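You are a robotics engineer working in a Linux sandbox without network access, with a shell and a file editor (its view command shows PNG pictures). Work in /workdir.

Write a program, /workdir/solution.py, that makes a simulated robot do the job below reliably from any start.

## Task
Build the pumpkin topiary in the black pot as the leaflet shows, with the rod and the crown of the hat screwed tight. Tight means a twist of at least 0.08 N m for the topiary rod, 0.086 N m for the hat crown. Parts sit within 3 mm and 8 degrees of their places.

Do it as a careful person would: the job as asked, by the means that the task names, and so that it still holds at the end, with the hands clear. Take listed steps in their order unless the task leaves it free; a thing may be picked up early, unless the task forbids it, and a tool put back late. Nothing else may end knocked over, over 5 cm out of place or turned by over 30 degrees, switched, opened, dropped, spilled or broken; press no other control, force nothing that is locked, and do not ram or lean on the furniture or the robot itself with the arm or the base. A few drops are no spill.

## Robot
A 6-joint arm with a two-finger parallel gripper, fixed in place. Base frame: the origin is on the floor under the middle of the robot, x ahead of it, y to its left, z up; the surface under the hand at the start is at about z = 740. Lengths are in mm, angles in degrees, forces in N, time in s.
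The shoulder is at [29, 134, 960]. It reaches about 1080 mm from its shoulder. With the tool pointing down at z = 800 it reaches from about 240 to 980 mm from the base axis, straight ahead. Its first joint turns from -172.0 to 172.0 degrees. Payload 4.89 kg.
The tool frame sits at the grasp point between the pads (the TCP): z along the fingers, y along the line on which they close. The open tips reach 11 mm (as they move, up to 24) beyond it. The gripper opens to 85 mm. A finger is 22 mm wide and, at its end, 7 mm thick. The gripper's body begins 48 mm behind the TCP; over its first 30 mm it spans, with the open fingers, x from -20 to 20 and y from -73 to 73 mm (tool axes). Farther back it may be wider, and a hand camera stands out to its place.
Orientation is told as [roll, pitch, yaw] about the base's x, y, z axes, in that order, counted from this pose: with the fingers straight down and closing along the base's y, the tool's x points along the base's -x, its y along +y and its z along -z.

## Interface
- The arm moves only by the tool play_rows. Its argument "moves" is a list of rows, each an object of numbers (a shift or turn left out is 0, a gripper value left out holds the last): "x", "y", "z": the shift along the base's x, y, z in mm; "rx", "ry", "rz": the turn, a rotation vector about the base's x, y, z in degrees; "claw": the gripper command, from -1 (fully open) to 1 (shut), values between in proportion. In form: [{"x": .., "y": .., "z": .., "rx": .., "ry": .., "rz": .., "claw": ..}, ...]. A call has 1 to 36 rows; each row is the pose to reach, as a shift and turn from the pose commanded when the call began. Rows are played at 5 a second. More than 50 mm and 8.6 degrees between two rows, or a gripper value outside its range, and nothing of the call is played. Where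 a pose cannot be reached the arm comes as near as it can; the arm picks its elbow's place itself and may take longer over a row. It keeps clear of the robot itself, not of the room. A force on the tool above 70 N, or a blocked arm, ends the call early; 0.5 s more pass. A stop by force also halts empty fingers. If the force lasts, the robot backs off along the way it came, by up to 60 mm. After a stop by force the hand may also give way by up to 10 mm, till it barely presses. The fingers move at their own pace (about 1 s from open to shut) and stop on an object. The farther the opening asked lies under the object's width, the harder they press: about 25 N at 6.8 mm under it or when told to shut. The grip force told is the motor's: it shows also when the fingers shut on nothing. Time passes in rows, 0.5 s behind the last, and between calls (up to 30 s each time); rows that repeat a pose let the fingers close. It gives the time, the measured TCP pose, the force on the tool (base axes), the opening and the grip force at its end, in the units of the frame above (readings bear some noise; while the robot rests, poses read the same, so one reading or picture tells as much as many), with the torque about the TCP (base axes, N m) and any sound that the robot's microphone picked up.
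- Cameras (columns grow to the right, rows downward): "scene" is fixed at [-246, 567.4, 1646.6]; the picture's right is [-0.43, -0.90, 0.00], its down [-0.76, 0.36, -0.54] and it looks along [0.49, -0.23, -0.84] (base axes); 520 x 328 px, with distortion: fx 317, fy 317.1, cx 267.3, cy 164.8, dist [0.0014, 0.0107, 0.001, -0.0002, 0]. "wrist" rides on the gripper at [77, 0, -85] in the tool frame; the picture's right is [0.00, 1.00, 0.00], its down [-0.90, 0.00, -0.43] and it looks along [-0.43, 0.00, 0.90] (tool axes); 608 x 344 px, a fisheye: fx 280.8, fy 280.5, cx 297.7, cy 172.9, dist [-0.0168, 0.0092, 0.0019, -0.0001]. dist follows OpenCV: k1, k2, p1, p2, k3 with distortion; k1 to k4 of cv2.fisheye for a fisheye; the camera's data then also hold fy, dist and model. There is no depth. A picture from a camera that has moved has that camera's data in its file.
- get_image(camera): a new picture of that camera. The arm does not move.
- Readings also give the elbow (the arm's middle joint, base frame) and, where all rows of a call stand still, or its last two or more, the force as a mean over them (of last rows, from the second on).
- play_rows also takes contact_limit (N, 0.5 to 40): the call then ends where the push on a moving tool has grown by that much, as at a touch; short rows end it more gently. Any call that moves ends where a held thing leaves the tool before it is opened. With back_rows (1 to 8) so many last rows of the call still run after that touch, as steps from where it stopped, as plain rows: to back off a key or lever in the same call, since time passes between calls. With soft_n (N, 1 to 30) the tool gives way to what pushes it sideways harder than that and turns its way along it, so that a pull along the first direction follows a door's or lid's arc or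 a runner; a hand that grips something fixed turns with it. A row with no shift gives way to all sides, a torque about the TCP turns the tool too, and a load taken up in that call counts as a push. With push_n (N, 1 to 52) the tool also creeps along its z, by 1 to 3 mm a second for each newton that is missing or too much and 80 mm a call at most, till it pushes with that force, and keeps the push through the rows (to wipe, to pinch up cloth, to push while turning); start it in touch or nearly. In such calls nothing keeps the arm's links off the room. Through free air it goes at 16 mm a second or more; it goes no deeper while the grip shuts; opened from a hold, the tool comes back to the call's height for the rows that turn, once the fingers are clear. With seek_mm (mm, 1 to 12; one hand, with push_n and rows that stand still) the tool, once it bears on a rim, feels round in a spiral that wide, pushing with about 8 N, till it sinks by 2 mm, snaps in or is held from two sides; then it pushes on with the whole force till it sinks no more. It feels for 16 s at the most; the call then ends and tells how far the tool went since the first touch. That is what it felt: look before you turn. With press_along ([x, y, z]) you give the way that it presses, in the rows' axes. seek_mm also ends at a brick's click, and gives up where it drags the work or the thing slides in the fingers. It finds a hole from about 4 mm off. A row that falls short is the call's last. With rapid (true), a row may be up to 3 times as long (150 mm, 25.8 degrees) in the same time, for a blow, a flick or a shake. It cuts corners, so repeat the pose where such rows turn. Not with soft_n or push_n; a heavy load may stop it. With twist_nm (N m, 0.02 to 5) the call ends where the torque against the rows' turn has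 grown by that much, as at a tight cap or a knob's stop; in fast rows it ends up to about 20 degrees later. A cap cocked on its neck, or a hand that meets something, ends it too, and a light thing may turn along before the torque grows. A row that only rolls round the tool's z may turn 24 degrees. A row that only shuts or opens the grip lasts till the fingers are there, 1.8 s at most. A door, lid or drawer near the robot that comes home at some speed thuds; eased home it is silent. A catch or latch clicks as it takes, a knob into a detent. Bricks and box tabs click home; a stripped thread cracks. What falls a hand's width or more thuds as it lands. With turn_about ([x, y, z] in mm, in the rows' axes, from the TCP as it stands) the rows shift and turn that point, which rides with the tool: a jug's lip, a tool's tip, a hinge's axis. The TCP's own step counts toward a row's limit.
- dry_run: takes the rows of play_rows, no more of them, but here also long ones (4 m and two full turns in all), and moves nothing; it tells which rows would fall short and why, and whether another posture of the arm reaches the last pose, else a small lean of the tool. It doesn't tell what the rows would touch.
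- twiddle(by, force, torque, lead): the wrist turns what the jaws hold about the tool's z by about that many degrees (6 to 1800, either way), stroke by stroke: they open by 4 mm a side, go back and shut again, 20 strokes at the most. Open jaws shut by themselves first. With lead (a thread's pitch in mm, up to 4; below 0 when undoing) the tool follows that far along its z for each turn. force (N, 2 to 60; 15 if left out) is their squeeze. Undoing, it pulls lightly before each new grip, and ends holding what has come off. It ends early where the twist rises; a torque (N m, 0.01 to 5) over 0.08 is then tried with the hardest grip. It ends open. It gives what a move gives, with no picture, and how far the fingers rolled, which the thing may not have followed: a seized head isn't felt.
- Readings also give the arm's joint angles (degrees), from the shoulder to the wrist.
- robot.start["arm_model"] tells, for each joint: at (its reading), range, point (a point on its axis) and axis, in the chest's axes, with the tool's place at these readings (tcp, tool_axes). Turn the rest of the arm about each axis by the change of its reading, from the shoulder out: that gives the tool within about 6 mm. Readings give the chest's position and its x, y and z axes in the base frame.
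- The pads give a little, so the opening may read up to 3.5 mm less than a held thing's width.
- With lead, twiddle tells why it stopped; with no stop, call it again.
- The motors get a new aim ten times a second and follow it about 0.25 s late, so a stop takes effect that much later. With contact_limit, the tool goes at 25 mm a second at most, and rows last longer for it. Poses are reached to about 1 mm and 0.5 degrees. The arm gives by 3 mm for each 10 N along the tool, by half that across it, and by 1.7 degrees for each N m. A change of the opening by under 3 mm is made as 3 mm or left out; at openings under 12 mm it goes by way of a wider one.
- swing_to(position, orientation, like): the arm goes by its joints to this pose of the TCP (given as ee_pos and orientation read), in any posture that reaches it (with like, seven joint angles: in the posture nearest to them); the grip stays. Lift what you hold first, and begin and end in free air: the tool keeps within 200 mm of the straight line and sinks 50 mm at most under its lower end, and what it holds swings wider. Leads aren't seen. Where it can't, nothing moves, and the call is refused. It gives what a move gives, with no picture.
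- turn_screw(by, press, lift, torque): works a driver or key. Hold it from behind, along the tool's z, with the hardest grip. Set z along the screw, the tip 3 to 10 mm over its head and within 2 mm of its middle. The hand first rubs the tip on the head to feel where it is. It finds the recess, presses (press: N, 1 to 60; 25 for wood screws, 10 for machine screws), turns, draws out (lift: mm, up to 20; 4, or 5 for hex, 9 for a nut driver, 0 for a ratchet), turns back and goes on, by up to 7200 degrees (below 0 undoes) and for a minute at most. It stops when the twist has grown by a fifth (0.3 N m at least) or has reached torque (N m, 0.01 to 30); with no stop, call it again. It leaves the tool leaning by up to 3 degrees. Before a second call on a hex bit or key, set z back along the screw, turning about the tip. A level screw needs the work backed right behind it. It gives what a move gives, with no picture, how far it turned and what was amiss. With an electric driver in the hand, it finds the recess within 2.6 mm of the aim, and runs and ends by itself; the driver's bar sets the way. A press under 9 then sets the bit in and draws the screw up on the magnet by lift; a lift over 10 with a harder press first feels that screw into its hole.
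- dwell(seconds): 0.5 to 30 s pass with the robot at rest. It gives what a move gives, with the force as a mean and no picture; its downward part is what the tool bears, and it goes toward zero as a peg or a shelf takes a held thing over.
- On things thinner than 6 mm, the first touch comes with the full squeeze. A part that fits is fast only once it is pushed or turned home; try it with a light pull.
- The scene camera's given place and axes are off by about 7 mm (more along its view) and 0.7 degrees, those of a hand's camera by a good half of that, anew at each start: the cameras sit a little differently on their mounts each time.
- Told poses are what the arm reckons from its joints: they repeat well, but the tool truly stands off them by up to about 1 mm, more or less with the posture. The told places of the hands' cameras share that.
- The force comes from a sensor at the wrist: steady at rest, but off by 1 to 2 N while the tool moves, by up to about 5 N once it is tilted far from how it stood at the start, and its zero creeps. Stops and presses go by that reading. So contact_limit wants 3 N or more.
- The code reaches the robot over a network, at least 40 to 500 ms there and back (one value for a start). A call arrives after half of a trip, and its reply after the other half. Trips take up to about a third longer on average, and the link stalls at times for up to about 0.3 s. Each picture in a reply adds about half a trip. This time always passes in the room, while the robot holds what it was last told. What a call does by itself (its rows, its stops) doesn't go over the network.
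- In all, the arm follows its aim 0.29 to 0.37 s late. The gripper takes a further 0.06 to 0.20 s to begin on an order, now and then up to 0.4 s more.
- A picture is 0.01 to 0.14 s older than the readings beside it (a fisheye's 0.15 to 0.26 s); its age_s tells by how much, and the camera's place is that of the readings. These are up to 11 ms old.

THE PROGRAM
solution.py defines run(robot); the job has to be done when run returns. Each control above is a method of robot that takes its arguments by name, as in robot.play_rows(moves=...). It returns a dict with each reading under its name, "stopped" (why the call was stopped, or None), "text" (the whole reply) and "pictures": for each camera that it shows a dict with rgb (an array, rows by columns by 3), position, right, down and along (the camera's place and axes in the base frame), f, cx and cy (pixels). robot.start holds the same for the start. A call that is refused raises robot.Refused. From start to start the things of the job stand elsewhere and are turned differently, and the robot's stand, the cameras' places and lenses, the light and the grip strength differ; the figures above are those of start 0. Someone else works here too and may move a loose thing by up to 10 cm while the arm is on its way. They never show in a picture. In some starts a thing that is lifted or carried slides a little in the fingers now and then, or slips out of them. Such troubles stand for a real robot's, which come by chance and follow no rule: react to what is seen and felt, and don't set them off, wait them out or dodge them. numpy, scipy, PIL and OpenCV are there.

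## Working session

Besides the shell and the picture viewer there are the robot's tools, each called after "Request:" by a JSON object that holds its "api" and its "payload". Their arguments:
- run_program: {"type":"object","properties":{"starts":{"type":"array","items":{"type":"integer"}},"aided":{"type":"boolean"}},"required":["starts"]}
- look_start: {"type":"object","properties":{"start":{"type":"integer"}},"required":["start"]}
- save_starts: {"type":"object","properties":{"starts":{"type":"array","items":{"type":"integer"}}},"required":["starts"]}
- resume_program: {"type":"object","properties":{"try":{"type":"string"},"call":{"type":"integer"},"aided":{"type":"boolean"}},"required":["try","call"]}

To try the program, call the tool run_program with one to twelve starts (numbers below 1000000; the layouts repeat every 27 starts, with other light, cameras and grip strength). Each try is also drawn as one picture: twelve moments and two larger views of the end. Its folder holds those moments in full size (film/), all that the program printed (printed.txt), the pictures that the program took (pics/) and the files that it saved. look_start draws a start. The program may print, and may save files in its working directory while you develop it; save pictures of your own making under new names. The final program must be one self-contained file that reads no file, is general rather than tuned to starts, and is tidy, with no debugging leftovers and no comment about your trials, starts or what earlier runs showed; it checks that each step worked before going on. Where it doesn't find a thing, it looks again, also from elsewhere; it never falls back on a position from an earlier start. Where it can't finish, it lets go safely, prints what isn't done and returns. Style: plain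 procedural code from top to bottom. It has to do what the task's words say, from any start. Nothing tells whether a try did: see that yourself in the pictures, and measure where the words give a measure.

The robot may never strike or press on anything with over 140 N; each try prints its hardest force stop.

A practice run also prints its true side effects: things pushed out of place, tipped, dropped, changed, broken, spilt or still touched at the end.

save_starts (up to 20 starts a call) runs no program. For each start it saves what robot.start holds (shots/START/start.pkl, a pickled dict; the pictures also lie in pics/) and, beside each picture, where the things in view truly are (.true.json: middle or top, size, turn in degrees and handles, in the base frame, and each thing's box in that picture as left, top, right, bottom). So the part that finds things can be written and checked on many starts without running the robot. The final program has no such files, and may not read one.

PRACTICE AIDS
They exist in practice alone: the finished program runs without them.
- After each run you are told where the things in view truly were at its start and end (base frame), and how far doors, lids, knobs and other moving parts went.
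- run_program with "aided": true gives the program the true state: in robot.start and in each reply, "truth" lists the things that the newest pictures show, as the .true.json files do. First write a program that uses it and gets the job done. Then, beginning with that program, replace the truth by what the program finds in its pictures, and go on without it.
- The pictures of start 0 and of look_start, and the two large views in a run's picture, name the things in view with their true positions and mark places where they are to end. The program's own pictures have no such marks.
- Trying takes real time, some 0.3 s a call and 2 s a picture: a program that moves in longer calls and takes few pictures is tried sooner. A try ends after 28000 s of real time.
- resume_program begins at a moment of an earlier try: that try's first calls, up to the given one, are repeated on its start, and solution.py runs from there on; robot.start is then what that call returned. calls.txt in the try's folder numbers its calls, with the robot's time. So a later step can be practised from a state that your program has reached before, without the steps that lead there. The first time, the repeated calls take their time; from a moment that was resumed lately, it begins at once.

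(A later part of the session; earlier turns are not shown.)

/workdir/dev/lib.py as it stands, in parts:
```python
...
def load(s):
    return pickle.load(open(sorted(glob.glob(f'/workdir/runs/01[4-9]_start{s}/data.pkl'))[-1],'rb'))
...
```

Request:
{"api": "run_program", "payload": {"starts": [0,8,15,3,5], "aided": true}}

```text
start 0: the program crashed; ended at 320 s after 149 calls; force stops 0; side effects: topiary corn1 is still touched; picture: runs/021_start0/film.png
truly, at the start (base frame, mm): topiary pot middle [356.0, 412.0, 780.0], turned -150.0 degrees; leaf collar middle [244.0, 654.0, 753.0], turned -70.0 degrees; large bored pumpkin middle [13.0, 546.0, 775.0], turned -150.0 degrees; spacer bead middle [19.0, 633.0, 749.0], turned -40.0 degrees; medium bored pumpkin middle [177.0, 520.0, 772.0], turned 122.0 degrees; spacer bead middle [191.0, 407.0, 749.0], turned -22.0 degrees; small bored pumpkin middle [493.0, 200.0, 783.0], turned -45.0 degrees; hat brim middle [156.0, 718.0, 754.0], turned -144.0 degrees; candy corn pick middle [582.0, 65.0, 751.0], turned -66.0 degrees; candy corn pick middle [358.0, 49.0, 751.0], turned -29.0 degrees; topiary rod middle [617.0, 190.0, 841.0], turned -45.0 degrees; hat crown middle [433.0, 139.0, 795.0], turned -45.0 degrees; topiary fittings board middle [525.0, 167.0, 753.0], turned -45.0 degrees
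truly, at the end (base frame, mm): topiary pot middle [356.0, 412.0, 780.0], turned -150.0 degrees; leaf collar middle [244.0, 654.0, 753.0], turned -70.0 degrees; large bored pumpkin middle [13.0, 546.0, 775.0], turned -150.0 degrees; spacer bead middle [19.0, 633.0, 749.0], turned -40.0 degrees; medium bored pumpkin middle [177.0, 520.0, 772.0], turned 122.0 degrees; spacer bead middle [191.0, 407.0, 749.0], turned -22.0 degrees; small bored pumpkin middle [492.0, 200.0, 783.0], turned -45.0 degrees; hat brim middle [156.0, 718.0, 754.0], turned -144.0 degrees; candy corn pick middle [401.0, 435.0, 1072.0], turned -91.0 degrees; candy corn pick middle [358.0, 49.0, 751.0], turned -29.0 degrees; topiary rod middle [616.0, 190.0, 841.0], turned -45.0 degrees; hat crown middle [433.0, 140.0, 795.0], turned -45.0 degrees; topiary leaflet middle [536.0, 617.0, 873.0], turned -48.0 degrees; topiary fittings board middle [524.0, 168.0, 753.0], turned -45.0 degrees
2 locate first pick 4 (0.65) (103.66 [0.8 0.4 -0.8] err[-1.1 -1.1 0.3]t104)
 133 #23 hover 0.70 1.00 [0.4 0.4 0.3] lean 96 slant 8 [24.9 0.0 13.8] 14.00
 141 #23 grip 6.80 24.00 [-0.4 -0.6 0.0] (0.10 0.30 -0.20)
 144 #24 in hand 0.64 [-0.8 0.2 0.1] [0.0 2.2 0.9] w6.8 err[-1.1 -1.5 -0.7]t103
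 186 #28 locate first pick 4 (0.77) (103.04 [-0.1 0.5 0.4] err[-0.8 -0.9 0.6]t104)
 191 #29 hover 0.73 1.00 [0.1 0.0 1.1] lean -64 slant 39 [0.3 0.0 20.0] 36.60
 199 #29 grip 22.40 24.30 [0.3 0.2 -0.0] (-0.10 -0.20 0.00)
 202 #30 in hand 0.64 [0.3 -0.1 -0.4] [0.4 -0.3 -0.8] w22.4 err[0.1 -0.7 -0.3]t103
 217 #31 in hand 0.69 [3.2 -0.0 -0.3] [0.2 -3.5 -0.2] w22.4 err[0.4 -0.7 2.8]t4
 217 #31 over pot 0.00 [0.0 0.0 0.0] [23.1 45.4 80.1 66.2 58.9 -162.9]
 230 #34 topiary 0.81 3 [-0.0 0.1 -0.0] err[0.3 0.1 -0.0]t0
 243 #34 touch [0.0 0.0 0.0] [0.3 0.2 3.7] (1.70 -1.60 2.80)
 246 #34 touch [-0.8 -0.8 0.0] [-0.6 -0.8 3.7] (2.20 -2.00 2.80)
 250 #34 touch [-1.8 1.2 0.0] [-2.2 0.8 3.9] (1.80 -1.60 2.60)
 255 #34 touch [2.2 -1.8 0.0] [2.5 -1.1 -3.5] (1.50 -1.50 1.50)
 259 #34 touch [0.5 3.0 0.0] [0.2 2.6 4.0] (1.70 -1.60 2.90)
 263 #34 touch [1.5 -2.8 0.0] [1.9 -2.3 2.9] (1.60 -1.50 1.80)
 267 #34 touch [3.2 0.0 0.0] [3.0 -0.3 0.6] (1.10 -3.80 0.70)
 271 #34 touch [3.2 0.8 0.0] [3.1 -0.4 0.9] (0.80 -4.60 0.30)
 275 #34 touch [3.2 0.8 0.0] [3.0 0.2 2.2] (1.10 -2.40 2.00)
 279 #34 touch [4.0 -1.2 0.0] [3.3 -1.3 1.5] (1.50 -1.30 2.40)
 283 #34 touch [4.5 -0.5 0.0] [4.3 -0.5 2.4] (1.30 -1.80 1.30)
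 287 #34 touch [2.0 -0.2 0.0] [2.6 -0.5 -5.9] (1.80 -2.70 0.10)
 291 #34 touch [3.0 1.0 0.0] [3.2 0.9 3.1] (1.60 -2.80 2.10)
 295 #34 touch [4.0 -1.8 0.0] [3.5 -1.5 1.4] (1.60 -1.90 1.80)
 296 #34 TROUBLE the first pick does not find its way in
 310 #34 TROUBLE no room to put the first pick down
 315 #34 TROUBLE no room to put the first pick down
 317 #34 TROUBLE no room to put the first pick down
 318 #34 TROUBLE no room to put the first pick down
Traceback (most recent call last):
  File "solution.py", line 1456, in run
    recover()
    ~~~~~~~^^
  File "solution.py", line 1391, in recover
    set_aside()
    ~~~~~~~~~^^
  File "solution.py", line 1229, in set_aside
    raise Trouble('no room to put the %s down' % name)
<run_path>.Trouble: no room to put the first pick down

start 8: the program ran to its end; ended at 1484 s after 563 calls; force stops 0; side effects: none; picture: runs/021_start8/film.png
truly, at the start (base frame, mm): topiary pot middle [363.0, 326.0, 780.0], turned 93.0 degrees; leaf collar middle [288.0, 754.0, 745.0], turned 110.0 degrees; large bored pumpkin middle [-31.0, 451.0, 763.0], turned 82.0 degrees; spacer bead middle [57.0, 590.0, 761.0], turned -34.0 degrees; medium bored pumpkin middle [81.0, 409.0, 766.0], turned 99.0 degrees; spacer bead middle [173.0, 491.0, 761.0], turned -93.0 degrees; small bored pumpkin middle [501.0, 221.0, 783.0], turned -47.0 degrees; hat brim middle [241.0, 612.0, 757.0], turned -56.0 degrees; candy corn pick middle [648.0, 60.0, 751.0], turned -131.0 degrees; candy corn pick middle [511.0, 93.0, 776.0], turned -47.0 degrees; topiary rod middle [625.0, 206.0, 841.0], turned -47.0 degrees; hat crown middle [439.0, 163.0, 795.0], turned -47.0 degrees; topiary fittings board middle [532.0, 187.0,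 753.0], turned -47.0 degrees; topiary leaflet middle [560.0, 582.0, 873.0], turned -46.0 degrees
truly, at the end (base frame, mm): topiary pot middle [362.0, 326.0, 780.0], turned 92.0 degrees; leaf collar middle [362.0, 327.0, 825.0], turned 55.0 degrees; large bored pumpkin middle [362.0, 326.0, 853.0], turned 23.0 degrees; spacer bead middle [362.0, 326.0, 943.0], turned -93.0 degrees; medium bored pumpkin middle [362.0, 326.0, 914.0], turned -173.0 degrees; spacer bead middle [362.0, 326.0, 885.0], turned 27.0 degrees; small bored pumpkin middle [362.0, 327.0, 969.0], turned -31.0 degrees; hat brim middle [362.0, 326.0, 990.0], turned -88.0 degrees; candy corn pick middle [364.0, 279.0, 830.0], turned 124.0 degrees; candy corn pick middle [361.0, 373.0, 830.0], turned -10.0 degrees; hat crown middle [362.0, 326.0, 1024.0], turned -171.0 degrees; topiary leaflet middle [560.0, 582.0, 873.0], turned -46.0 degrees; topiary fittings board middle [532.0, 187.0, 753.0], turned -47.0 degrees; topiary parts board middle [166.0, 571.0, 746.0], turned -44.0 degrees
.0] w43.7 err[0.7 -0.4 0.5]t0
1158 #105 in hand 0.65 [0.2 -0.6 0.5] [0.2 -1.0 0.0] w43.7 err[1.2 -0.2 0.1]t0
1158 #105 over pot 0.52 [-0.1 0.6 0.0] [29.6 -4.4 118.7 114.3 90.0 101.6]
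1164 #105 in at [-0.3 0.3 -22.2]
1166 #105 slid to 0.2 (0.60 -0.40 0.90)
1191 #108 topiary 0.48 3 [0.1 0.2 0.0] err[-0.1 0.2 -0.0]t0
1191 #108 absent brim 0.16 0.03
1191 #108 seated small 0.70 1.00 [-0.3 0.5 0.3] 1.83 err[0.6 -0.3 0.3]t0
1191 #108 DONE small pumpkin
1214 #112 locate hat brim 4 (0.84) (0.61 [-0.2 0.4 -0.6] err[-0.0 0.2 -1.0]t0)
1219 #113 hover 0.81 1.00 [-0.2 -0.5 -0.8] lean 0 slant 0 [0.0 0.0 17.0] 70.70
1228 #113 grip 56.10 26.70 [0.2 -0.1 -0.1] (0.70 -0.50 -0.10)
1231 #114 in hand 0.75 [-1.3 -0.2 2.0] [0.3 1.0 -0.0] w56.1 err[1.1 0.0 0.3]t0
1240 #115 in hand 0.71 [-1.6 -0.6 1.9] [0.0 1.1 -0.0] w56.1 err[0.9 -0.3 0.6]t0
1240 #115 over pot 0.44 [-0.1 -0.2 0.0] [29.6 -6.0 115.9 109.9 90.0 149.6]
1246 #115 in at [0.0 -0.2 -18.6]
1247 #115 slid to 0.1 (1.70 -0.10 0.50)
1272 #118 topiary 0.52 3 [-0.1 0.0 0.0] err[-0.2 0.2 -0.0]t0
1272 #118 absent crown 0.11 0.00
1272 #118 seated brim 0.73 1.00 [-0.6 -0.0 -0.8] 0.52 err[0.2 0.2 -0.3]t0
1272 #118 DONE hat brim
1296 #122 locate hat crown 4 (0.87) (0.18 [0.1 -0.8 0.5] err[0.0 -0.1 0.0]t0)
1302 #123 hover 0.89 1.00 [0.2 -0.6 -0.1] lean 0 slant 0 [0.0 0.0 -2.9] 46.00
1311 #123 grip 31.90 26.60 [0.2 -0.4 0.1] (0.60 -0.50 0.00)
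1314 #124 in hand 0.87 [-1.0 -0.6 1.1] [0.2 0.0 -0.0] w31.9 err[1.0 0.1 -0.0]t0
1328 #125 in hand 0.87 [-1.7 0.2 1.0] [0.1 -0.6 -0.0] w31.9 err[1.2 -0.0 -0.1]t0
1328 #125 over pot 0.52 [-0.4 -0.2 0.0] [29.7 -6.7 114.3 107.7 90.0 -138.3]
1333 #125 thread touch [0.1 0.0 0.3]
1340 #125 turned [0.5 -0.1 -4.2] (3.90 -0.70 3.70)
1342 #125 holds [0.5 0.1 -4.1] (2.70 -1.50 -1.40)
1363 #125 stroke False [0.2 -0.4 -1.0] 149.60 0.02 (pot (363.00 326.00) 92.00 z 1027.00 rel 240.00)
1386 #125 stroke False [0.1 -0.2 -2.9] 150.40 -0.01 (pot (362.00 326.00) 92.00 z 1026.00 rel 298.00)
1410 #125 stroke False [-0.1 -0.2 -2.4] 150.10 0.00 (pot (362.00 326.00) 92.00 z 1025.00 rel 359.00)
1435 #125 stroke True [0.5 -0.4 -2.1] 83.60 -0.04 (pot (362.00 326.00) 92.00 z 1024.00 rel 126.00)
1453 #125 tight -126.50 -0.07 (pot (362.00 326.00) 92.00 z 1024.00 rel 101.00)
1455 #125 nudged -122.40 0.11 (pot (362.00 326.00) 92.00 z 1024.00 rel 97.00)
1481 #128 topiary 0.64 3 [-0.3 0.3 -0.0] err[0.5 0.5 -0.0]t0
1481 #128 seated crown 0.80 1.00 [0.1 -0.0 -0.3] 0.11 err[0.6 0.5 -0.3]t0
1481 #128 DONE hat crown
The topiary is built.

start 15: the program ran to its end; ended at 1356 s after 601 calls; force stops 0; side effects: none; picture: runs/021_start15/film.png
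truly, at the start (base frame, mm): topiary pot middle [323.0, 542.0, 780.0], turned 93.0 degrees; leaf collar middle [357.0, 778.0, 745.0], turned 139.0 degrees; large bored pumpkin middle [52.0, 671.0, 775.0], turned 170.0 degrees; spacer bead middle [67.0, 801.0, 749.0], turned 162.0 degrees; medium bored pumpkin middle [119.0, 594.0, 772.0], turned -26.0 degrees; spacer bead middle [230.0, 632.0, 754.0], turned 91.0 degrees; small bored pumpkin middle [553.0, 363.0, 783.0], turned -42.0 degrees; hat brim middle [128.0, 866.0, 752.0], turned 144.0 degrees; candy corn pick middle [628.0, 297.0, 776.0], turned -42.0 degrees; candy corn pick middle [574.0, 237.0, 776.0], turned -42.0 degrees; topiary rod middle [677.0, 359.0, 841.0], turned -42.0 degrees; hat crown middle [496.0, 300.0, 795.0], turned -42.0 degrees; topiary fittings board middle [587.0, 332.0, 753.0], turned -42.0 degrees
truly, at the end (base frame, mm): topiary pot middle [324.0, 542.0, 780.0], turned 93.0 degrees; leaf collar middle [324.0, 543.0, 825.0], turned 65.0 degrees; large bored pumpkin middle [324.0, 543.0, 853.0], turned 125.0 degrees; spacer bead middle [324.0, 543.0, 885.0], turned 80.0 degrees; medium bored pumpkin middle [324.0, 543.0, 914.0], turned 76.0 degrees; spacer bead middle [324.0, 542.0, 943.0], turned 24.0 degrees; small bored pumpkin middle [323.0, 543.0, 969.0], turned -16.0 degrees; hat brim middle [324.0, 543.0, 990.0], turned 112.0 degrees; candy corn pick middle [326.0, 496.0, 830.0], turned -14.0 degrees; candy corn pick middle [321.0, 589.0, 830.0], turned 0.0 degrees; hat crown middle [324.0, 543.0, 1024.0], turned -134.0 degrees; topiary parts board middle [153.0, 719.0, 746.0], turned -40.0 degrees; topiary leaflet middle [590.0, 768.0, 873.0], turned -42.0 degrees
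0 -0.0] w43.6 err[0.4 0.4 -0.2]t0
1080 #124 in hand 0.64 [0.7 0.7 -0.3] [0.1 -0.5 -0.0] w43.6 err[0.2 -0.3 -0.2]t0
1080 #124 over pot 0.56 [0.5 0.0 0.0] [51.3 16.9 94.7 111.6 90.0 115.3]
1085 #124 in at [-0.4 0.2 -21.6]
1088 #124 slid to -0.1 (-0.20 0.20 2.40)
1109 #127 topiary 0.51 3 [0.3 0.1 0.0] err[0.0 0.8 -0.0]t0
1109 #127 absent brim 0.17 0.03
1109 #127 seated small 0.69 1.00 [-0.5 0.5 0.3] 1.62 err[0.5 0.2 0.3]t0
1109 #127 DONE small pumpkin
1126 #130 locate hat brim 3 (0.83) (17.92 [-0.3 0.7 -0.1] err[0.9 -0.4 -0.1]t17)
1134 #131 hover 0.81 1.00 [0.7 -0.1 -0.5] lean 4 slant 14 [-3.0 0.0 15.5] 70.70
1141 #131 grip 56.80 42.40 [-0.3 -0.3 0.2] (0.20 0.40 0.00)
1144 #132 in hand 0.74 [-0.7 0.6 0.8] [-0.5 1.8 -0.0] w56.8 err[0.2 -0.3 -1.2]t17
1151 #133 in hand 0.74 [-0.4 0.9 0.9] [-0.5 2.1 -0.0] w56.8 err[0.0 -0.5 -0.7]t1
1151 #133 over pot 0.49 [-0.1 0.3 0.0] [50.0 14.6 94.4 111.1 86.6 122.1]
1155 #133 in at [0.2 -0.4 -19.2]
1156 #133 slid to -0.4 (0.00 -0.10 2.50)
1177 #136 topiary 0.56 3 [-0.2 0.1 0.0] err[-0.2 0.8 -0.0]t0
1177 #136 absent crown 0.22 0.28
1177 #136 seated brim 0.75 1.00 [0.4 0.5 -0.9] 0.02 err[0.2 0.4 -0.4]t0
1177 #136 DONE hat brim
1195 #140 locate hat crown 4 (0.91) (0.06 [-0.2 -0.1 0.4] err[0.6 0.4 0.0]t0)
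1199 #141 hover 0.89 1.00 [0.2 -0.4 -0.3] lean 0 slant 0 [0.0 0.0 -2.9] 46.00
1207 #141 grip 32.00 42.30 [-0.1 0.1 -0.0] (0.40 0.00 0.30)
1210 #142 in hand 0.84 [-0.4 0.8 0.7] [0.2 -0.0 -0.0] w32.0 err[0.3 0.2 -0.3]t0
1223 #143 in hand 0.82 [-0.4 0.0 0.5] [0.2 -0.5 -0.0] w32.0 err[-0.2 0.4 -0.6]t0
1223 #143 over pot 0.52 [-0.3 -0.4 0.0] [51.3 15.2 90.6 105.8 90.0 -140.7]
1227 #143 thread touch [0.1 -0.2 -3.5]
1234 #143 turned [-0.2 0.1 -4.3] (-0.10 -1.00 4.20)
1235 #143 holds [-0.2 0.1 -4.3] (0.00 -0.10 -0.70)
1256 #143 stroke False [-0.1 0.1 -0.4] 149.90 0.03 (pot (324.00 542.00) 93.00 z 1027.00 rel 269.00)
1277 #143 stroke False [-0.2 0.1 -2.2] 150.10 0.04 (pot (324.00 542.00) 93.00 z 1026.00 rel 329.00)
1297 #143 stroke False [0.2 0.4 -1.9] 149.80 0.03 (pot (324.00 542.00) 93.00 z 1025.00 rel 29.00)
1316 #143 stroke True [-0.1 -0.1 -2.0] 89.90 -0.05 (pot (324.00 542.00) 93.00 z 1024.00 rel 149.00)
1330 #143 tight -137.60 -0.08 (pot (324.00 542.00) 93.00 z 1024.00 rel 137.00)
1332 #143 nudged -133.50 0.15 (pot (324.00 542.00) 93.00 z 1024.00 rel 133.00)
1354 #146 topiary 0.64 3 [0.3 0.3 0.0] err[0.1 1.1 0.0]t0
1354 #146 seated crown 0.75 1.00 [0.1 0.1 0.0] 0.50 err[0.2 0.2 0.0]t0
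1354 #146 DONE hat crown
The topiary is built.

start 3: the program ran to its end; ended at 1242 s after 540 calls; force stops 0; side effects: none; picture: runs/021_start3/film.png
truly, at the start (base frame, mm): topiary pot middle [494.0, 149.0, 780.0], turned -61.0 degrees; leaf collar middle [580.0, 354.0, 757.0], turned -14.0 degrees; large bored pumpkin middle [548.0, 534.0, 763.0], turned 87.0 degrees; spacer bead middle [447.0, 476.0, 761.0], turned 146.0 degrees; medium bored pumpkin middle [371.0, 315.0, 772.0], turned 143.0 degrees; spacer bead middle [562.0, 275.0, 749.0], turned 79.0 degrees; small bored pumpkin middle [504.0, -100.0, 783.0], turned -93.0 degrees; hat brim middle [494.0, 371.0, 757.0], turned -154.0 degrees; candy corn pick middle [541.0, -333.0, 752.0], turned 154.0 degrees; candy corn pick middle [418.0, -195.0, 776.0], turned -93.0 degrees; topiary rod middle [578.0, -200.0, 841.0], turned -93.0 degrees; hat crown middle [419.0, -95.0, 795.0], turned -93.0 degrees; topiary parts board middle [490.0, 390.0, 746.0], turned -90.0 degrees; topiary leaflet middle [806.0, 141.0, 873.0], turned -79.0 degrees
truly, at the end (base frame, mm): topiary pot middle [494.0, 149.0, 780.0], turned -62.0 degrees; leaf collar middle [495.0, 149.0, 825.0], turned -139.0 degrees; large bored pumpkin middle [495.0, 149.0, 853.0], turned -31.0 degrees; spacer bead middle [495.0, 149.0, 943.0], turned 71.0 degrees; medium bored pumpkin middle [495.0, 149.0, 914.0], turned -44.0 degrees; small bored pumpkin middle [495.0, 149.0, 969.0], turned -69.0 degrees; hat brim middle [495.0, 149.0, 990.0], turned 135.0 degrees; candy corn pick middle [473.0, 191.0, 830.0], turned 174.0 degrees; candy corn pick middle [517.0, 107.0, 830.0], turned -47.0 degrees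; hat crown middle [494.0, 149.0, 1024.0], turned 94.0 degrees; topiary leaflet middle [806.0, 141.0, 873.0], turned -79.0 degrees; topiary parts board middle [490.0, 390.0, 746.0], turned -90.0 degrees
 w43.6 err[-0.0 0.3 -0.4]t0
 962 #106 in hand 0.68 [-0.3 0.1 0.0] [0.6 0.1 0.0] w42.8 err[0.5 -0.7 -0.0]t0
 962 #106 over pot 0.64 [-0.3 0.2 0.0] [1.9 -2.3 116.9 114.6 90.0 57.9]
 967 #106 in at [-0.0 -0.4 -22.2]
 970 #106 slid to -0.2 (0.70 0.20 1.80)
 990 #109 topiary 0.48 3 [0.1 -0.1 0.0] err[0.7 -0.4 -0.0]t0
 990 #109 absent brim 0.14 0.08
 990 #109 seated small 0.70 1.00 [0.3 -0.2 0.1] 1.67 err[-0.0 -0.6 0.1]t0
 990 #109 DONE small pumpkin
1009 #113 locate hat brim 4 (0.82) (0.41 [-0.0 0.0 0.2] err[0.4 0.0 -0.9]t0)
1014 #114 hover 0.83 1.00 [0.2 -0.3 -0.4] lean -8 slant 8 [6.0 0.0 18.5] 70.70
1022 #114 grip 56.90 23.60 [-0.3 -0.1 0.3] (0.10 0.40 0.60)
1024 #115 in hand 0.76 [-0.8 0.3 1.3] [-0.1 0.7 0.0] w56.9 err[0.1 -0.4 0.4]t0
1030 #116 in hand 0.43 [0.3 0.2 -3.0] [0.1 -4.7 0.2] w56.9 err[-0.1 -0.2 0.2]t1
1030 #116 over pot 0.49 [-0.1 0.3 0.0] [3.1 -0.0 108.2 100.5 92.3 163.3]
1035 #116 in at [0.5 0.3 -19.2]
1036 #116 slid to -0.5 (0.20 0.60 1.20)
1056 #119 topiary 0.48 3 [-0.1 0.4 0.0] err[0.6 -0.0 -0.0]t0
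1056 #119 absent crown 0.12 0.00
1056 #119 seated brim 0.77 1.00 [0.7 -0.0 -1.0] 0.18 err[0.3 -0.1 -0.5]t0
1056 #119 DONE hat brim
1076 #123 locate hat crown 4 (0.89) (0.07 [-0.0 -0.3 0.4] err[0.5 -0.7 -0.0]t0)
1084 #124 hover 0.90 1.00 [0.2 -0.3 -0.2] lean 0 slant 0 [0.0 0.0 -2.9] 46.00
1092 #124 grip 32.00 24.10 [0.1 -0.3 0.3] (0.20 0.50 1.40)
1094 #125 in hand 0.85 [-0.2 0.1 0.4] [-0.0 -0.2 0.0] w32.0 err[0.1 -0.9 -0.4]t0
1106 #126 in hand 0.81 [0.1 0.1 0.0] [-0.1 -0.5 -0.0] w31.7 err[0.4 0.2 -0.0]t0
1106 #126 over pot 0.44 [-0.5 -0.2 0.0] [2.0 -4.6 112.4 107.9 90.0 -142.0]
1111 #126 thread touch [-0.2 0.1 -3.1]
1117 #126 turned [-0.1 -0.5 -4.4] (-1.50 0.40 7.50)
1119 #126 holds [-0.2 -0.4 -4.3] (-0.10 0.20 0.10)
1139 #126 stroke False [0.1 0.0 -0.7] 150.10 -0.01 (pot (494.00 149.00) -62.00 z 1027.00 rel 294.00)
1158 #126 stroke False [0.2 0.3 -2.3] 149.90 -0.01 (pot (494.00 149.00) -62.00 z 1026.00 rel 353.00)
1181 #126 stroke False [0.3 -0.1 -2.4] 150.00 0.01 (pot (494.00 149.00) -62.00 z 1025.00 rel 54.00)
1201 #126 stroke True [-0.2 0.2 -2.3] 83.80 -0.05 (pot (494.00 149.00) -62.00 z 1024.00 rel 180.00)
1217 #126 tight -130.10 -0.11 (pot (494.00 149.00) -62.00 z 1024.00 rel 160.00)
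1218 #126 nudged -125.90 0.10 (pot (494.00 149.00) -62.00 z 1024.00 rel 156.00)
1240 #129 topiary 0.64 3 [0.2 -0.0 0.0] err[0.8 -0.1 -0.0]t0
1240 #129 seated crown 0.78 1.00 [-0.0 0.1 -0.2] 0.23 err[0.8 0.0 -0.2]t0
1240 #129 DONE hat crown
The topiary is built.

start 5: the program ran to its end; ended at 1283 s after 516 calls; force stops 0; side effects: none; picture: runs/021_start5/film.png
truly, at the start (base frame, mm): topiary pot middle [389.0, 370.0, 780.0], turned 52.0 degrees; leaf collar middle [274.0, 627.0, 757.0], turned -88.0 degrees; large bored pumpkin middle [87.0, 694.0, 763.0], turned 135.0 degrees; spacer bead middle [-8.0, 578.0, 749.0], turned -123.0 degrees; medium bored pumpkin middle [150.0, 396.0, 760.0], turned -158.0 degrees; spacer bead middle [248.0, 509.0, 761.0], turned 144.0 degrees; small bored pumpkin middle [491.0, 203.0, 783.0], turned -45.0 degrees; hat brim middle [136.0, 610.0, 757.0], turned 67.0 degrees; candy corn pick middle [604.0, 86.0, 751.0], turned -47.0 degrees; candy corn pick middle [550.0, -5.0, 751.0], turned -13.0 degrees; topiary rod middle [615.0, 192.0, 841.0], turned -45.0 degrees; hat crown middle [431.0, 143.0, 795.0], turned -45.0 degrees; topiary fittings board middle [523.0, 170.0, 753.0], turned -45.0 degrees
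truly, at the end (base frame, mm): topiary pot middle [389.0, 370.0, 780.0], turned 52.0 degrees; leaf collar middle [274.0, 627.0, 757.0], turned -88.0 degrees; large bored pumpkin middle [87.0, 694.0, 763.0], turned 135.0 degrees; spacer bead middle [-8.0, 578.0, 749.0], turned -123.0 degrees; medium bored pumpkin middle [150.0, 396.0, 760.0], turned -158.0 degrees; spacer bead middle [248.0, 509.0, 761.0], turned 144.0 degrees; small bored pumpkin middle [491.0, 203.0, 783.0], turned -45.0 degrees; hat brim middle [136.0, 610.0, 757.0], turned 67.0 degrees; candy corn pick middle [359.0, 520.0, 751.0], turned -25.0 degrees; candy corn pick middle [509.0, 86.0, 778.0], turned 112.0 degrees; topiary rod middle [615.0, 192.0, 841.0], turned -45.0 degrees; hat crown middle [431.0, 143.0, 795.0], turned -45.0 degrees; topiary leaflet middle [533.0, 607.0, 873.0], turned -45.0 degrees; topiary parts board middle [190.0, 575.0, 746.0], turned -51.0 degrees
] w22.4 err[-1.3 0.2 0.9]t103
 918 #112 locate first pick 4 (0.71) (103.53 [-0.6 0.5 0.8] err[-1.6 0.3 1.0]t104)
 930 #113 hover 0.75 1.00 [-0.1 -0.3 -0.4] lean -104 slant 0 [-2.9 0.0 15.6] 36.60
 940 #113 grip 22.40 27.20 [0.1 0.1 -0.1] (0.40 0.70 0.80)
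 943 #114 in hand 0.79 [-1.0 -0.3 0.6] [-0.2 -1.2 -0.7] w22.4 err[-0.8 0.5 0.0]t103
 976 #118 locate first pick 4 (0.70) (103.68 [-0.8 0.6 -0.2] err[-1.4 1.1 0.7]t104)
 989 #119 hover 0.73 1.00 [-0.4 -0.4 0.3] lean -104 slant 0 [-2.9 0.0 15.6] 36.60
 998 #119 grip 22.40 26.80 [-0.3 0.4 0.1] (-0.10 1.00 0.80)
1002 #120 in hand 0.75 [-0.7 -0.0 0.0] [-0.2 -1.0 -1.2] w22.4 err[-1.0 0.4 0.3]t103
1016 #120 TROUBLE the first pick offers no good grasp
1074 #130 find_pot 0.88 0.84 [388.8 370.6 780.0]
1074 #130 board 0.81 0.78 [522.3 171.4 135.0 26.0] err[-0.7 1.4 0.0]
1074 #130 board 0.78 0.75 [189.0 576.5 129.1 12.0] err[-1.0 1.5 0.1]
1074 #130 large (0.85) (err[-0.6 -0.6 1.6]t0)
1074 #130 small (0.85) (err[-0.6 -0.0 -0.3]t0)
1074 #130 collar (0.76) (err[-1.1 0.0 0.1]t0)
1074 #130 brim (0.84) (err[-0.5 0.4 0.2]t0)
1074 #130 crown (0.86) (err[-0.7 0.2 -0.3]t0)
1074 #130 pick (0.71 0.70) (err[-1.2 -0.9 1.0]t104 err[-2.1 0.2 1.5]t104)
1074 #130 bead (0.82 0.61) (err[-1.3 -0.5 1.1]t0 err[-0.9 0.4 1.9]t0)
1074 #130 medium (0.61 0.22 0.21) (err[-1.0 -0.6 -0.5]t0)
1074 #130 rod (0.82 0.35 0.14) (err[-0.5 0.6 -0.8]t0)
1106 #134 locate first pick 4 (0.76) (103.49 [0.4 0.4 -0.2] err[-0.8 -0.4 0.8]t104)
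1111 #135 hover 0.80 1.00 [-0.1 -0.1 -0.0] lean -104 slant 0 [-24.3 0.0 21.2] 14.00
1121 #135 grip 6.80 25.80 [-0.0 0.4 -0.8] (0.20 0.60 0.40)
1124 #136 in hand 0.35 [1.6 1.0 -0.4] [-0.1 1.6 -0.2] w6.8 err[-0.7 -1.2 0.5]t103
1169 #140 locate first pick 4 (0.77) (103.55 [-0.5 0.5 1.0] err[-0.7 -0.0 0.9]t104)
1183 #141 hover 0.77 1.00 [0.0 -0.6 -0.7] lean -104 slant 0 [-2.9 0.0 15.6] 36.60
1192 #141 grip 22.40 26.40 [-0.3 0.1 0.3] (0.00 1.00 0.40)
1196 #142 in hand 0.68 [-1.3 0.1 0.9] [-0.2 -1.2 -0.9] w22.4 err[0.1 -0.3 0.3]t103
1229 #146 locate first pick 4 (0.77) (103.82 [-1.1 -0.4 -0.0] err[-1.0 0.1 0.7]t104)
1243 #147 hover 0.78 1.00 [0.0 -0.6 -0.7] lean -104 slant 0 [-2.9 0.0 15.6] 36.60
1253 #147 grip 22.40 26.40 [-0.1 0.2 0.5] (0.20 0.20 0.40)
1256 #148 in hand 0.69 [-1.0 -0.2 0.3] [-0.2 -1.1 -1.4] w22.4 err[0.0 -0.4 0.3]t103
1271 #148 TROUBLE the first pick offers no good grasp
Not done: first pick, second pick, rod, leaf collar, large pumpkin, first bead, medium pumpkin, second bead, small pumpkin, hat brim, hat crown
```

View /workdir/runs/021_start8/film.png

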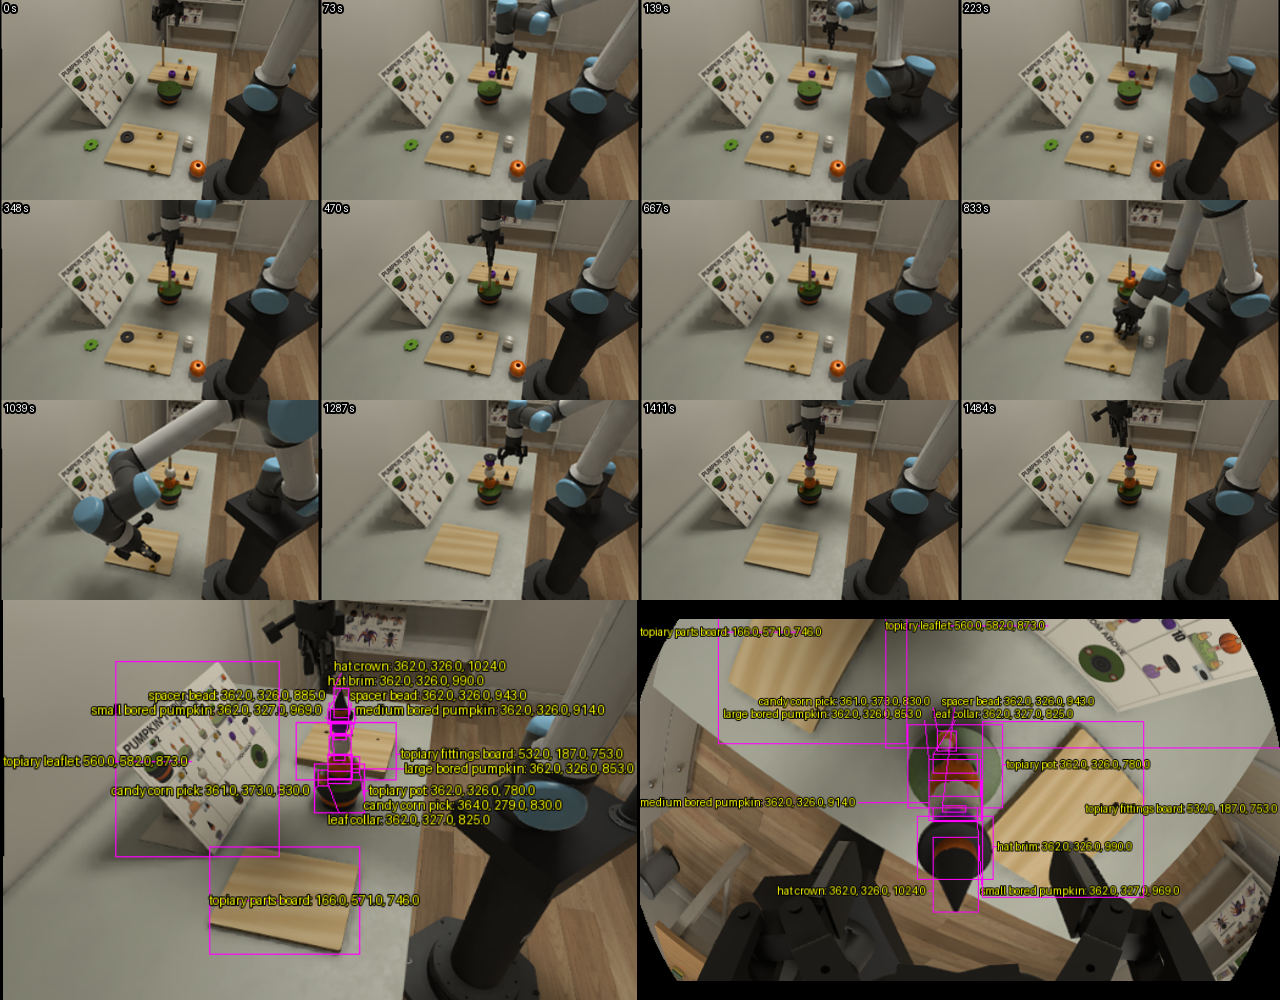

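```bash
cd /workdir; for s in 8 15 3; do echo == $s; grep -E "stroke|tight|nudged|TROUBLE|thread|turned|holds" runs/021_start$s/printed.txt | head -19| cut -c1-130; done; grep -h -E "absent" runs/021_*/printed.txt | awk '{print $4,$5*$6}' | sort | tr '\n' ' '; echo; grep -h -E "seated" runs/021_*/printed.txt | awk '{print $4,$5*$6}' | sort | tr '\n' ' '; sed -n 18,50p runs/021_start5/printed.txt | cut -c1-140
```

```text
== 8
 336 #45 thread touch [0.9 -0.1 -1.0]
 343 #45 turned [0.5 -0.0 -2.2] (2.20 -2.70 4.80)
 345 #45 holds [0.6 -0.2 -2.2] (1.30 -1.60 -0.50)
 366 #45 stroke False [0.2 -0.3 -0.6] 149.60 0.00 (pot (363.00 326.00) 93.00 z 913.00 rel 233.00)
 388 #45 stroke False [0.5 -0.3 -2.4] 150.30 0.00 (pot (363.00 326.00) 93.00 z 912.00 rel 293.00)
 414 #45 stroke False [-0.3 0.1 -1.9] 149.50 0.03 (pot (363.00 326.00) 93.00 z 912.00 rel 355.00)
 430 #45 stroke True [0.2 0.5 -2.1] -64.40 -0.01 (pot (363.00 326.00) 93.00 z 911.00 rel 270.00)
 469 #45 stroke False [-0.2 -0.5 -2.6] 150.00 0.02 (pot (363.00 326.00) 93.00 z 910.00 rel 299.00)
 493 #45 stroke False [0.3 -0.5 -2.5] 149.80 0.00 (pot (363.00 326.00) 93.00 z 909.00 rel 359.00)
 514 #45 stroke True [0.8 -0.2 -1.9] 75.00 -0.06 (pot (363.00 326.00) 92.00 z 908.00 rel 136.00)
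 532 #45 tight -128.80 -0.09 (pot (363.00 326.00) 92.00 z 908.00 rel 123.00)
 534 #45 nudged -124.90 0.16 (pot (363.00 326.00) 92.00 z 908.00 rel 120.00)
1333 #125 thread touch [0.1 0.0 0.3]
1340 #125 turned [0.5 -0.1 -4.2] (3.90 -0.70 3.70)
1342 #125 holds [0.5 0.1 -4.1] (2.70 -1.50 -1.40)
1363 #125 stroke False [0.2 -0.4 -1.0] 149.60 0.02 (pot (363.00 326.00) 92.00 z 1027.00 rel 240.00)
1386 #125 stroke False [0.1 -0.2 -2.9] 150.40 -0.01 (pot (362.00 326.00) 92.00 z 1026.00 rel 298.00)
1410 #125 stroke False [-0.1 -0.2 -2.4] 150.10 0.00 (pot (362.00 326.00) 92.00 z 1025.00 rel 359.00)
1435 #125 stroke True [0.5 -0.4 -2.1] 83.60 -0.04 (pot (362.00 326.00) 92.00 z 1024.00 rel 126.00)
== 15
 306 #45 thread touch [0.2 -0.1 -1.4]
 312 #45 turned [-0.4 0.3 -2.2] (0.00 -0.40 4.30)
 314 #45 holds [-0.4 0.3 -2.2] (0.30 -0.40 -0.60)
 334 #45 stroke False [0.1 0.5 -1.1] 150.00 0.01 (pot (323.00 542.00) 93.00 z 913.00 rel 262.00)
 355 #45 stroke False [0.1 0.1 -1.8] 149.90 0.01 (pot (323.00 542.00) 93.00 z 912.00 rel 322.00)
 376 #45 stroke False [-0.0 -0.2 -2.4] 149.90 0.02 (pot (323.00 542.00) 93.00 z 911.00 rel 22.00)
 397 #45 stroke False [-0.1 -0.1 -2.7] 149.80 0.02 (pot (323.00 542.00) 93.00 z 910.00 rel 82.00)
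 418 #45 stroke False [-0.0 0.2 -2.7] 150.00 0.02 (pot (323.00 542.00) 93.00 z 909.00 rel 142.00)
 438 #45 stroke False [0.4 -0.2 -2.6] 149.80 0.02 (pot (324.00 542.00) 93.00 z 908.00 rel 202.00)
 450 #45 stroke True [-0.3 0.1 -1.7] -110.20 -0.05 (pot (324.00 542.00) 93.00 z 908.00 rel 163.00)
 464 #45 tight -137.90 -0.10 (pot (324.00 542.00) 93.00 z 908.00 rel 151.00)
 466 #45 nudged -134.10 0.16 (pot (324.00 542.00) 93.00 z 908.00 rel 147.00)
 606 #64 TROUBLE no clear way with the large pumpkin
1227 #143 thread touch [0.1 -0.2 -3.5]
1234 #143 turned [-0.2 0.1 -4.3] (-0.10 -1.00 4.20)
1235 #143 holds [-0.2 0.1 -4.3] (0.00 -0.10 -0.70)
1256 #143 stroke False [-0.1 0.1 -0.4] 149.90 0.03 (pot (324.00 542.00) 93.00 z 1027.00 rel 269.00)
1277 #143 stroke False [-0.2 0.1 -2.2] 150.10 0.04 (pot (324.00 542.00) 93.00 z 1026.00 rel 329.00)
1297 #143 stroke False [0.2 0.4 -1.9] 149.80 0.03 (pot (324.00 542.00) 93.00 z 1025.00 rel 29.00)
== 3
 302 #46 thread touch [-0.5 0.2 -1.2]
 308 #46 turned [-0.4 -0.2 -2.4] (-1.40 0.60 5.60)
 310 #46 holds [-0.5 -0.1 -2.3] (-0.30 0.00 0.40)
 330 #46 stroke False [0.2 0.4 -1.0] 150.10 0.01 (pot (494.00 150.00) -61.00 z 913.00 rel 324.00)
 352 #46 stroke False [0.1 0.1 -2.5] 149.70 0.00 (pot (494.00 149.00) -61.00 z 912.00 rel 24.00)
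 371 #46 stroke False [0.1 0.4 -2.5] 150.20 0.01 (pot (494.00 149.00) -62.00 z 911.00 rel 85.00)
 391 #46 stroke False [0.2 -0.2 -2.4] 149.80 0.01 (pot (494.00 149.00) -62.00 z 910.00 rel 146.00)
 411 #46 stroke False [-0.1 0.2 -2.0] 150.30 0.00 (pot (494.00 149.00) -62.00 z 909.00 rel 206.00)
 434 #46 stroke False [0.0 -0.5 -2.3] 149.70 0.03 (pot (494.00 149.00) -62.00 z 908.00 rel 266.00)
 446 #46 stroke True [0.0 0.2 -1.6] -110.00 -0.06 (pot (494.00 149.00) -62.00 z 908.00 rel 226.00)
 460 #46 tight -135.80 -0.13 (pot (494.00 149.00) -62.00 z 908.00 rel 212.00)
 462 #46 nudged -131.80 0.16 (pot (494.00 149.00) -62.00 z 908.00 rel 209.00)
1111 #126 thread touch [-0.2 0.1 -3.1]
1117 #126 turned [-0.1 -0.5 -4.4] (-1.50 0.40 7.50)
1119 #126 holds [-0.2 -0.4 -4.3] (-0.10 0.20 0.10)
1139 #126 stroke False [0.1 0.0 -0.7] 150.10 -0.01 (pot (494.00 149.00) -62.00 z 1027.00 rel 294.00)
1158 #126 stroke False [0.2 0.3 -2.3] 149.90 -0.01 (pot (494.00 149.00) -62.00 z 1026.00 rel 353.00)
1181 #126 stroke False [0.3 -0.1 -2.4] 150.00 0.01 (pot (494.00 149.00) -62.00 z 1025.00 rel 54.00)
1201 #126 stroke True [-0.2 0.2 -2.3] 83.80 -0.05 (pot (494.00 149.00) -62.00 z 1024.00 rel 180.00)
bead 0 bead 0 bead 0 bead 0.01 bead 0.026 bead 0.0288 bead 0.0403 brim 0.0048 brim 0.0051 brim 0.0112 collar 0.1911 collar 0.2 collar 0.2646 crown 0 crown 0 crown 0.0616 large 0.0026 large 0.0026 large 0.0026 medium 0.0147 medium 0.018 medium 0.024 pick 0 pick 0 pick 0 rod 0.13 rod 0.1335 rod 0.2 small 0 small 0 small 0 
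bead 0.53 bead 0.55 bead 0.5568 bead 0.57 bead 0.58 bead 0.6 brim 0.73 brim 0.75 brim 0.77 collar 0.44 collar 0.45 collar 0.45 crown 0.75 crown 0.78 crown 0.8 large 0.0028 large 0.55 large 0.56 large 0.57 medium 0.53 medium 0.57 medium 0.59 pick 0.74 pick 0.76 pick 0.77 pick 0.77 pick 0.77 pick 0.79 rod 0.83 rod 0.85 rod 0.85 small 0.69 small 0.7 small 0.7  102 #18 find_pot 0.90 0.84 [389.1 370.9 780.0]
 102 #18 calibrate 0.84 [1.7 -0.6 3.8] 0.9976 [389.1 370.8 779.7] err[0.1 0.8 -0.3]t0
 102 #18 calibrate 0.84 [1.7 -0.3 3.5] 0.9978 [389.1 370.8 780.0] err[0.1 0.8 -0.0]t0
 102 #18 board 0.76 0.74 [522.1 171.9 134.9 26.0] err[-0.9 1.9 -0.1]
 102 #18 board 0.75 0.75 [189.3 576.7 129.2 12.0] err[-0.7 1.7 0.2]
 102 #18 large (0.80 0.16 0.03) (err[-0.3 0.2 0.4]t0)
 102 #18 small (0.75) (err[-0.3 0.3 -0.4]t0)
 102 #18 collar (0.76) (err[-0.8 0.3 0.1]t0)
 102 #18 brim (0.83 0.27) (err[-0.2 0.9 -0.6]t0)
 102 #18 crown (0.84) (err[-0.5 0.8 -0.4]t0)
 102 #18 pick (0.78 0.60 0.15 0.12) (err[-0.0 0.8 0.3]t104 err[-1.2 -0.9 0.5]t104)
 102 #18 bead (0.78 0.62 0.07 0.03) (err[-0.9 0.2 0.1]t0 err[-0.7 1.1 0.7]t0)
 102 #18 medium (0.60 0.21 0.20) (err[-0.9 0.6 -0.1]t0)
 102 #18 rod (0.82 0.28) (err[-0.4 0.8 -0.4]t0)
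 141 #22 locate first pick 4 (0.76) (103.41 [0.4 0.2 0.2] err[0.3 1.0 0.5]t104)
 146 #23 hover 0.83 1.00 [0.0 0.5 -0.5] lean -104 slant 1 [-2.9 0.0 15.6] 36.60
 156 #23 grip 22.40 26.80 [-0.5 0.1 0.2] (-0.20 0.40 0.00)
 159 #24 in hand 0.70 [-1.2 0.7 0.8] [0.1 -0.5 0.3] w22.4 err[0.8 1.0 0.3]t103
 201 #28 locate first pick 4 (0.69) (103.27 [-0.7 0.6 0.5] err[-1.4 0.1 0.7]t104)
 214 #29 hover 0.79 1.00 [-0.3 -0.2 -0.0] lean -104 slant 1 [-2.9 0.0 15.6] 36.60
 223 #29 grip 22.40 27.00 [-0.2 -0.1 0.7] (0.50 0.30 -0.10)
 226 #30 in hand 0.77 [-0.7 0.0 0.3] [-0.2 0.4 -1.0] w22.4 err[-1.8 0.1 0.4]t104
 260 #34 locate first pick 4 (0.69) (103.79 [-0.5 0.6 0.6] err[-1.5 1.0 1.0]t104)
 272 #35 hover 0.76 1.00 [-0.3 -0.3 -0.6] lean -104 slant 0 [-2.9 0.0 15.6] 36.60
 282 #35 grip 22.40 26.40 [-0.1 -0.2 -0.4] (0.10 0.50 0.20)
 285 #36 in hand 0.74 [-0.5 -0.2 0.5] [-0.1 -1.5 -0.4] w22.4 err[-1.8 -0.3 0.7]t103
 299 #36 TROUBLE the first pick offers no good grasp
 357 #46 find_pot 0.89 0.84 [389.0 370.7 780.0]
 357 #46 board 0.81 0.78 [522.4 171.5 135.0 26.0] err[-0.6 1.5 0.0]
 357 #46 board 0.78 0.75 [189.1 576.7 129.2 12.0] err[-0.9 1.7 0.2]
 357 #46 large (0.86) (err[-0.6 -0.4 1.3]t0)
 357 #46 small (0.86) (err[-0.4 0.0 -0.5]t0)
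 357 #46 collar (0.77) (err[-1.0 0.5 -0.6]t0)
```

```bash
cd /workdir; grep -n -B8 -A32 "TROUBLE" runs/021_start15/printed.txt | cut -c1-150 | grep -v -E " (small|brim|crown|bead|medium|collar|board|find_pot) [(0]"; cat dev/lib.py | head -60
```

```text
89- 569 #58 topiary 0.73 3 [0.1 0.0 0.0] err[0.1 0.7 -0.0]t0
90- 569 #58 absent large 0.26 0.01
92- 569 #58 DONE leaf collar
93- 588 #62 locate large pumpkin 4 (0.70) (0.88 [-0.0 -0.1 0.2] err[0.7 0.3 0.4]t0)
94- 595 #63 hover 0.67 1.00 [0.3 -0.4 0.0] lean -40 slant 40 [0.0 0.0 7.8] 73.80
95- 603 #63 grip 59.10 40.60 [0.0 0.4 1.0] (0.10 0.00 1.00)
96- 606 #64 in hand 0.66 [0.1 0.3 -1.1] [0.1 -0.0 -0.0] w59.1 err[0.6 -0.1 -0.5]t0
97: 606 #64 TROUBLE no clear way with the large pumpkin
98- 647 #67 topiary 0.75 3 [-0.1 -0.0 0.0] err[0.0 0.7 -0.0]t0
100- 647 #67 seated large 0.28 0.01 [-0.1 0.0 -4.0] 0.97 err[-195.1 15.7 86.0]t0
104- 684 #77 large (0.83) (err[0.6 0.3 0.5]t0)
110- 712 #81 locate large pumpkin 4 (0.72) (0.85 [-0.1 0.3 -0.0] err[0.6 0.5 0.5]t0)
111- 720 #82 hover 0.59 1.00 [0.1 -0.3 0.1] lean -40 slant 40 [0.0 0.0 7.8] 73.80
112- 727 #82 grip 59.70 40.80 [0.3 0.1 0.5] (0.20 0.30 1.00)
113- 730 #83 in hand 0.63 [-0.0 0.7 -1.1] [-0.0 0.5 -0.0] w59.7 err[-0.5 0.6 -0.4]t0
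114- 735 #84 in hand 0.51 [-0.5 0.7 -0.9] [-0.0 1.6 -0.0] w59.7 err[0.2 1.0 -0.3]t0
115- 735 #84 over pot 0.75 [-0.1 -1.2 0.0] [56.4 46.4 65.5 73.6 102.4 164.8]
116- 740 #84 in at [0.1 -0.2 -21.7]
117- 748 #84 slid to 0.2 (0.50 1.10 2.50)
118- 771 #87 topiary 0.66 3 [-0.1 -0.3 0.0] err[0.0 0.6 -0.0]t0
120- 771 #87 seated large 0.57 1.00 [0.4 0.2 -0.4] 0.41 err[0.4 -0.2 -0.4]t0
121- 771 #87 DONE large pumpkin
122- 791 #91 locate first bead 4 (0.82) (1.31 [0.1 0.5 -0.6] err[0.7 0.7 -0.2]t0)
123- 802 #92 hover 0.79 1.00 [-0.5 0.0 0.3] lean 32 slant 32 [-6.0 0.0 19.6] 41.00
124- 811 #92 grip 26.70 42.00 [-0.5 -0.1 0.2] (0.40 -0.10 0.40)
125- 813 #93 in hand 0.69 [0.5 -0.3 -0.9] [0.1 3.7 0.0] w26.7 err[0.5 -0.2 0.2]t0
126- 820 #94 in hand 0.66 [0.3 0.1 -1.7] [-0.1 -2.3 -0.1] w26.7 err[0.1 -0.2 0.3]t0
127- 820 #94 over pot 0.56 [-0.1 -0.3 0.0] [52.1 39.0 69.9 77.0 92.1 -3.3]
128- 825 #94 in at [0.0 -0.0 -22.5]
129- 831 #94 slid to 0.3 (-0.30 0.90 1.80)
import pickle,glob,cv2,numpy as np,math
STARTS=[0,1,2,3,4,6,8,10,12,13,14,19,21,23]
KIND={'topiary pot':'pot','leaf collar':'collar','large bored pumpkin':'large','spacer bead':'bead','medium bored pumpkin':'medium','small bored pumpkin':'small','hat brim':'brim','candy corn pick':'pick','topiary rod':'rod','hat crown':'crown'}
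def load(s):
    return pickle.load(open(sorted(glob.glob(f'/workdir/runs/01[4-9]_start{s}/data.pkl'))[-1],'rb'))
def proj0(pic,P):
    d=np.asarray(P,float)-pic['position']; x,y,z=d@pic['right'],d@pic['down'],d@pic['along']
    r=np.hypot(x,y)+1e-9; t=np.arctan2(r,z); k=pic['dist']; td=t*(1+k[0]*t**2+k[1]*t**4+k[2]*t**6+k[3]*t**8)
    return np.stack([pic['cx']+pic['f']*td*x/r,pic['cy']+pic['fy']*td*y/r],-1)
```

```bash
cd /workdir; ls shots | tr '\n' ' '; ls shots/5 shots/5/pics; python3 -c "
import json
d=json.load(open('shots/5/pics/000_scene.true.json'))
for t in (d if isinstance(d,list) else d.get('things',d)): print(t)
" | cut -c1-330; nproc
```

```text
0 1 10 11 12 13 14 15 16 17 18 19 2 20 21 22 23 24 25 26 3 4 5 6 7 8 9 shots/5:
pics
start.pkl

shots/5/pics:
000_scene.json
000_scene.png
000_scene.true.json
000_wrist.json
000_wrist.png
000_wrist.true.json
{'name': 'topiary pot', 'centre': [389.0, 370.0, 780.0], 'size': [121.0, 122.0, 80.0], 'yaw': 52.0, 'tilt': 0, 'foot_top_z': [740.0, 820.0], 'box': [235, 128, 272, 166]}
{'name': 'leaf collar', 'centre': [274.0, 627.0, 757.0], 'size': [56.0, 56.0, 10.0], 'yaw': -88.0, 'tilt': 0, 'foot_top_z': [752.0, 762.0], 'box': [182, 196, 201, 213]}
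{'name': 'large bored pumpkin', 'centre': [87.0, 694.0, 763.0], 'size': [60.0, 60.0, 46.0], 'yaw': 135.0, 'tilt': 0, 'foot_top_z': [740.0, 786.0], 'box': [174, 254, 198, 280]}
{'name': 'spacer bead', 'centre': [-8.0, 578.0, 749.0], 'size': [27.0, 27.0, 18.0], 'yaw': -123.0, 'tilt': 0, 'foot_top_z': [740.0, 758.0], 'box': [237, 277, 248, 290]}
{'name': 'medium bored pumpkin', 'centre': [150.0, 396.0, 760.0], 'size': [52.0, 52.0, 40.0], 'yaw': -158.0, 'tilt': 0, 'foot_top_z': [740.0, 780.0], 'box': [271, 199, 288, 217]}
{'name': 'spacer bead', 'centre': [248.0, 509.0, 761.0], 'size': [27.0, 27.0, 18.0], 'yaw': 144.0, 'tilt': 0, 'foot_top_z': [752.0, 770.0], 'box': [227, 192, 236, 201]}
{'name': 'small bored pumpkin', 'centre': [491.0, 203.0, 783.0], 'size': [44.0, 44.0, 34.0], 'yaw': -45.0, 'tilt': 0, 'foot_top_z': [766.0, 800.0], 'box': [279, 111, 290, 123]}
{'name': 'hat brim', 'centre': [136.0, 610.0, 757.0], 'size': [57.0, 57.0, 9.0], 'yaw': 67.0, 'tilt': 0, 'foot_top_z': [752.0, 761.0], 'box': [201, 230, 222, 250]}
{'name': 'candy corn pick', 'centre': [604.0, 86.0, 751.0], 'size': [23.0, 23.0, 60.0], 'yaw': -47.0, 'tilt': 104, 'foot_top_z': [731.0, 772.0], 'box': [290, 96, 302, 100]}
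{'name': 'candy corn pick', 'centre': [550.0, -5.0, 751.0], 'size': [23.0, 23.0, 60.0], 'yaw': -13.0, 'tilt': 104, 'foot_top_z': [729.0, 774.0], 'box': [316, 98, 330, 104]}
{'name': 'topiary rod', 'centre': [615.0, 192.0, 841.0], 'size': [14.0, 14.0, 194.0], 'yaw': -45.0, 'tilt': 0, 'foot_top_z': [744.0, 938.0], 'box': [271, 62, 275, 103]}
{'name': 'hat crown', 'centre': [431.0, 143.0, 795.0], 'size': [32.0, 32.0, 58.0], 'yaw': -45.0, 'tilt': 0, 'foot_top_z': [766.0, 824.0], 'box': [302, 113, 311, 129]}
{'name': 'topiary fittings board', 'centre': [523.0, 170.0, 753.0], 'size': [199.0, 259.0, 26.0], 'yaw': -45.0, 'tilt': 0, 'foot_top_z': [740.0, 766.0], 'box': [248, 93, 326, 143]}
2
```

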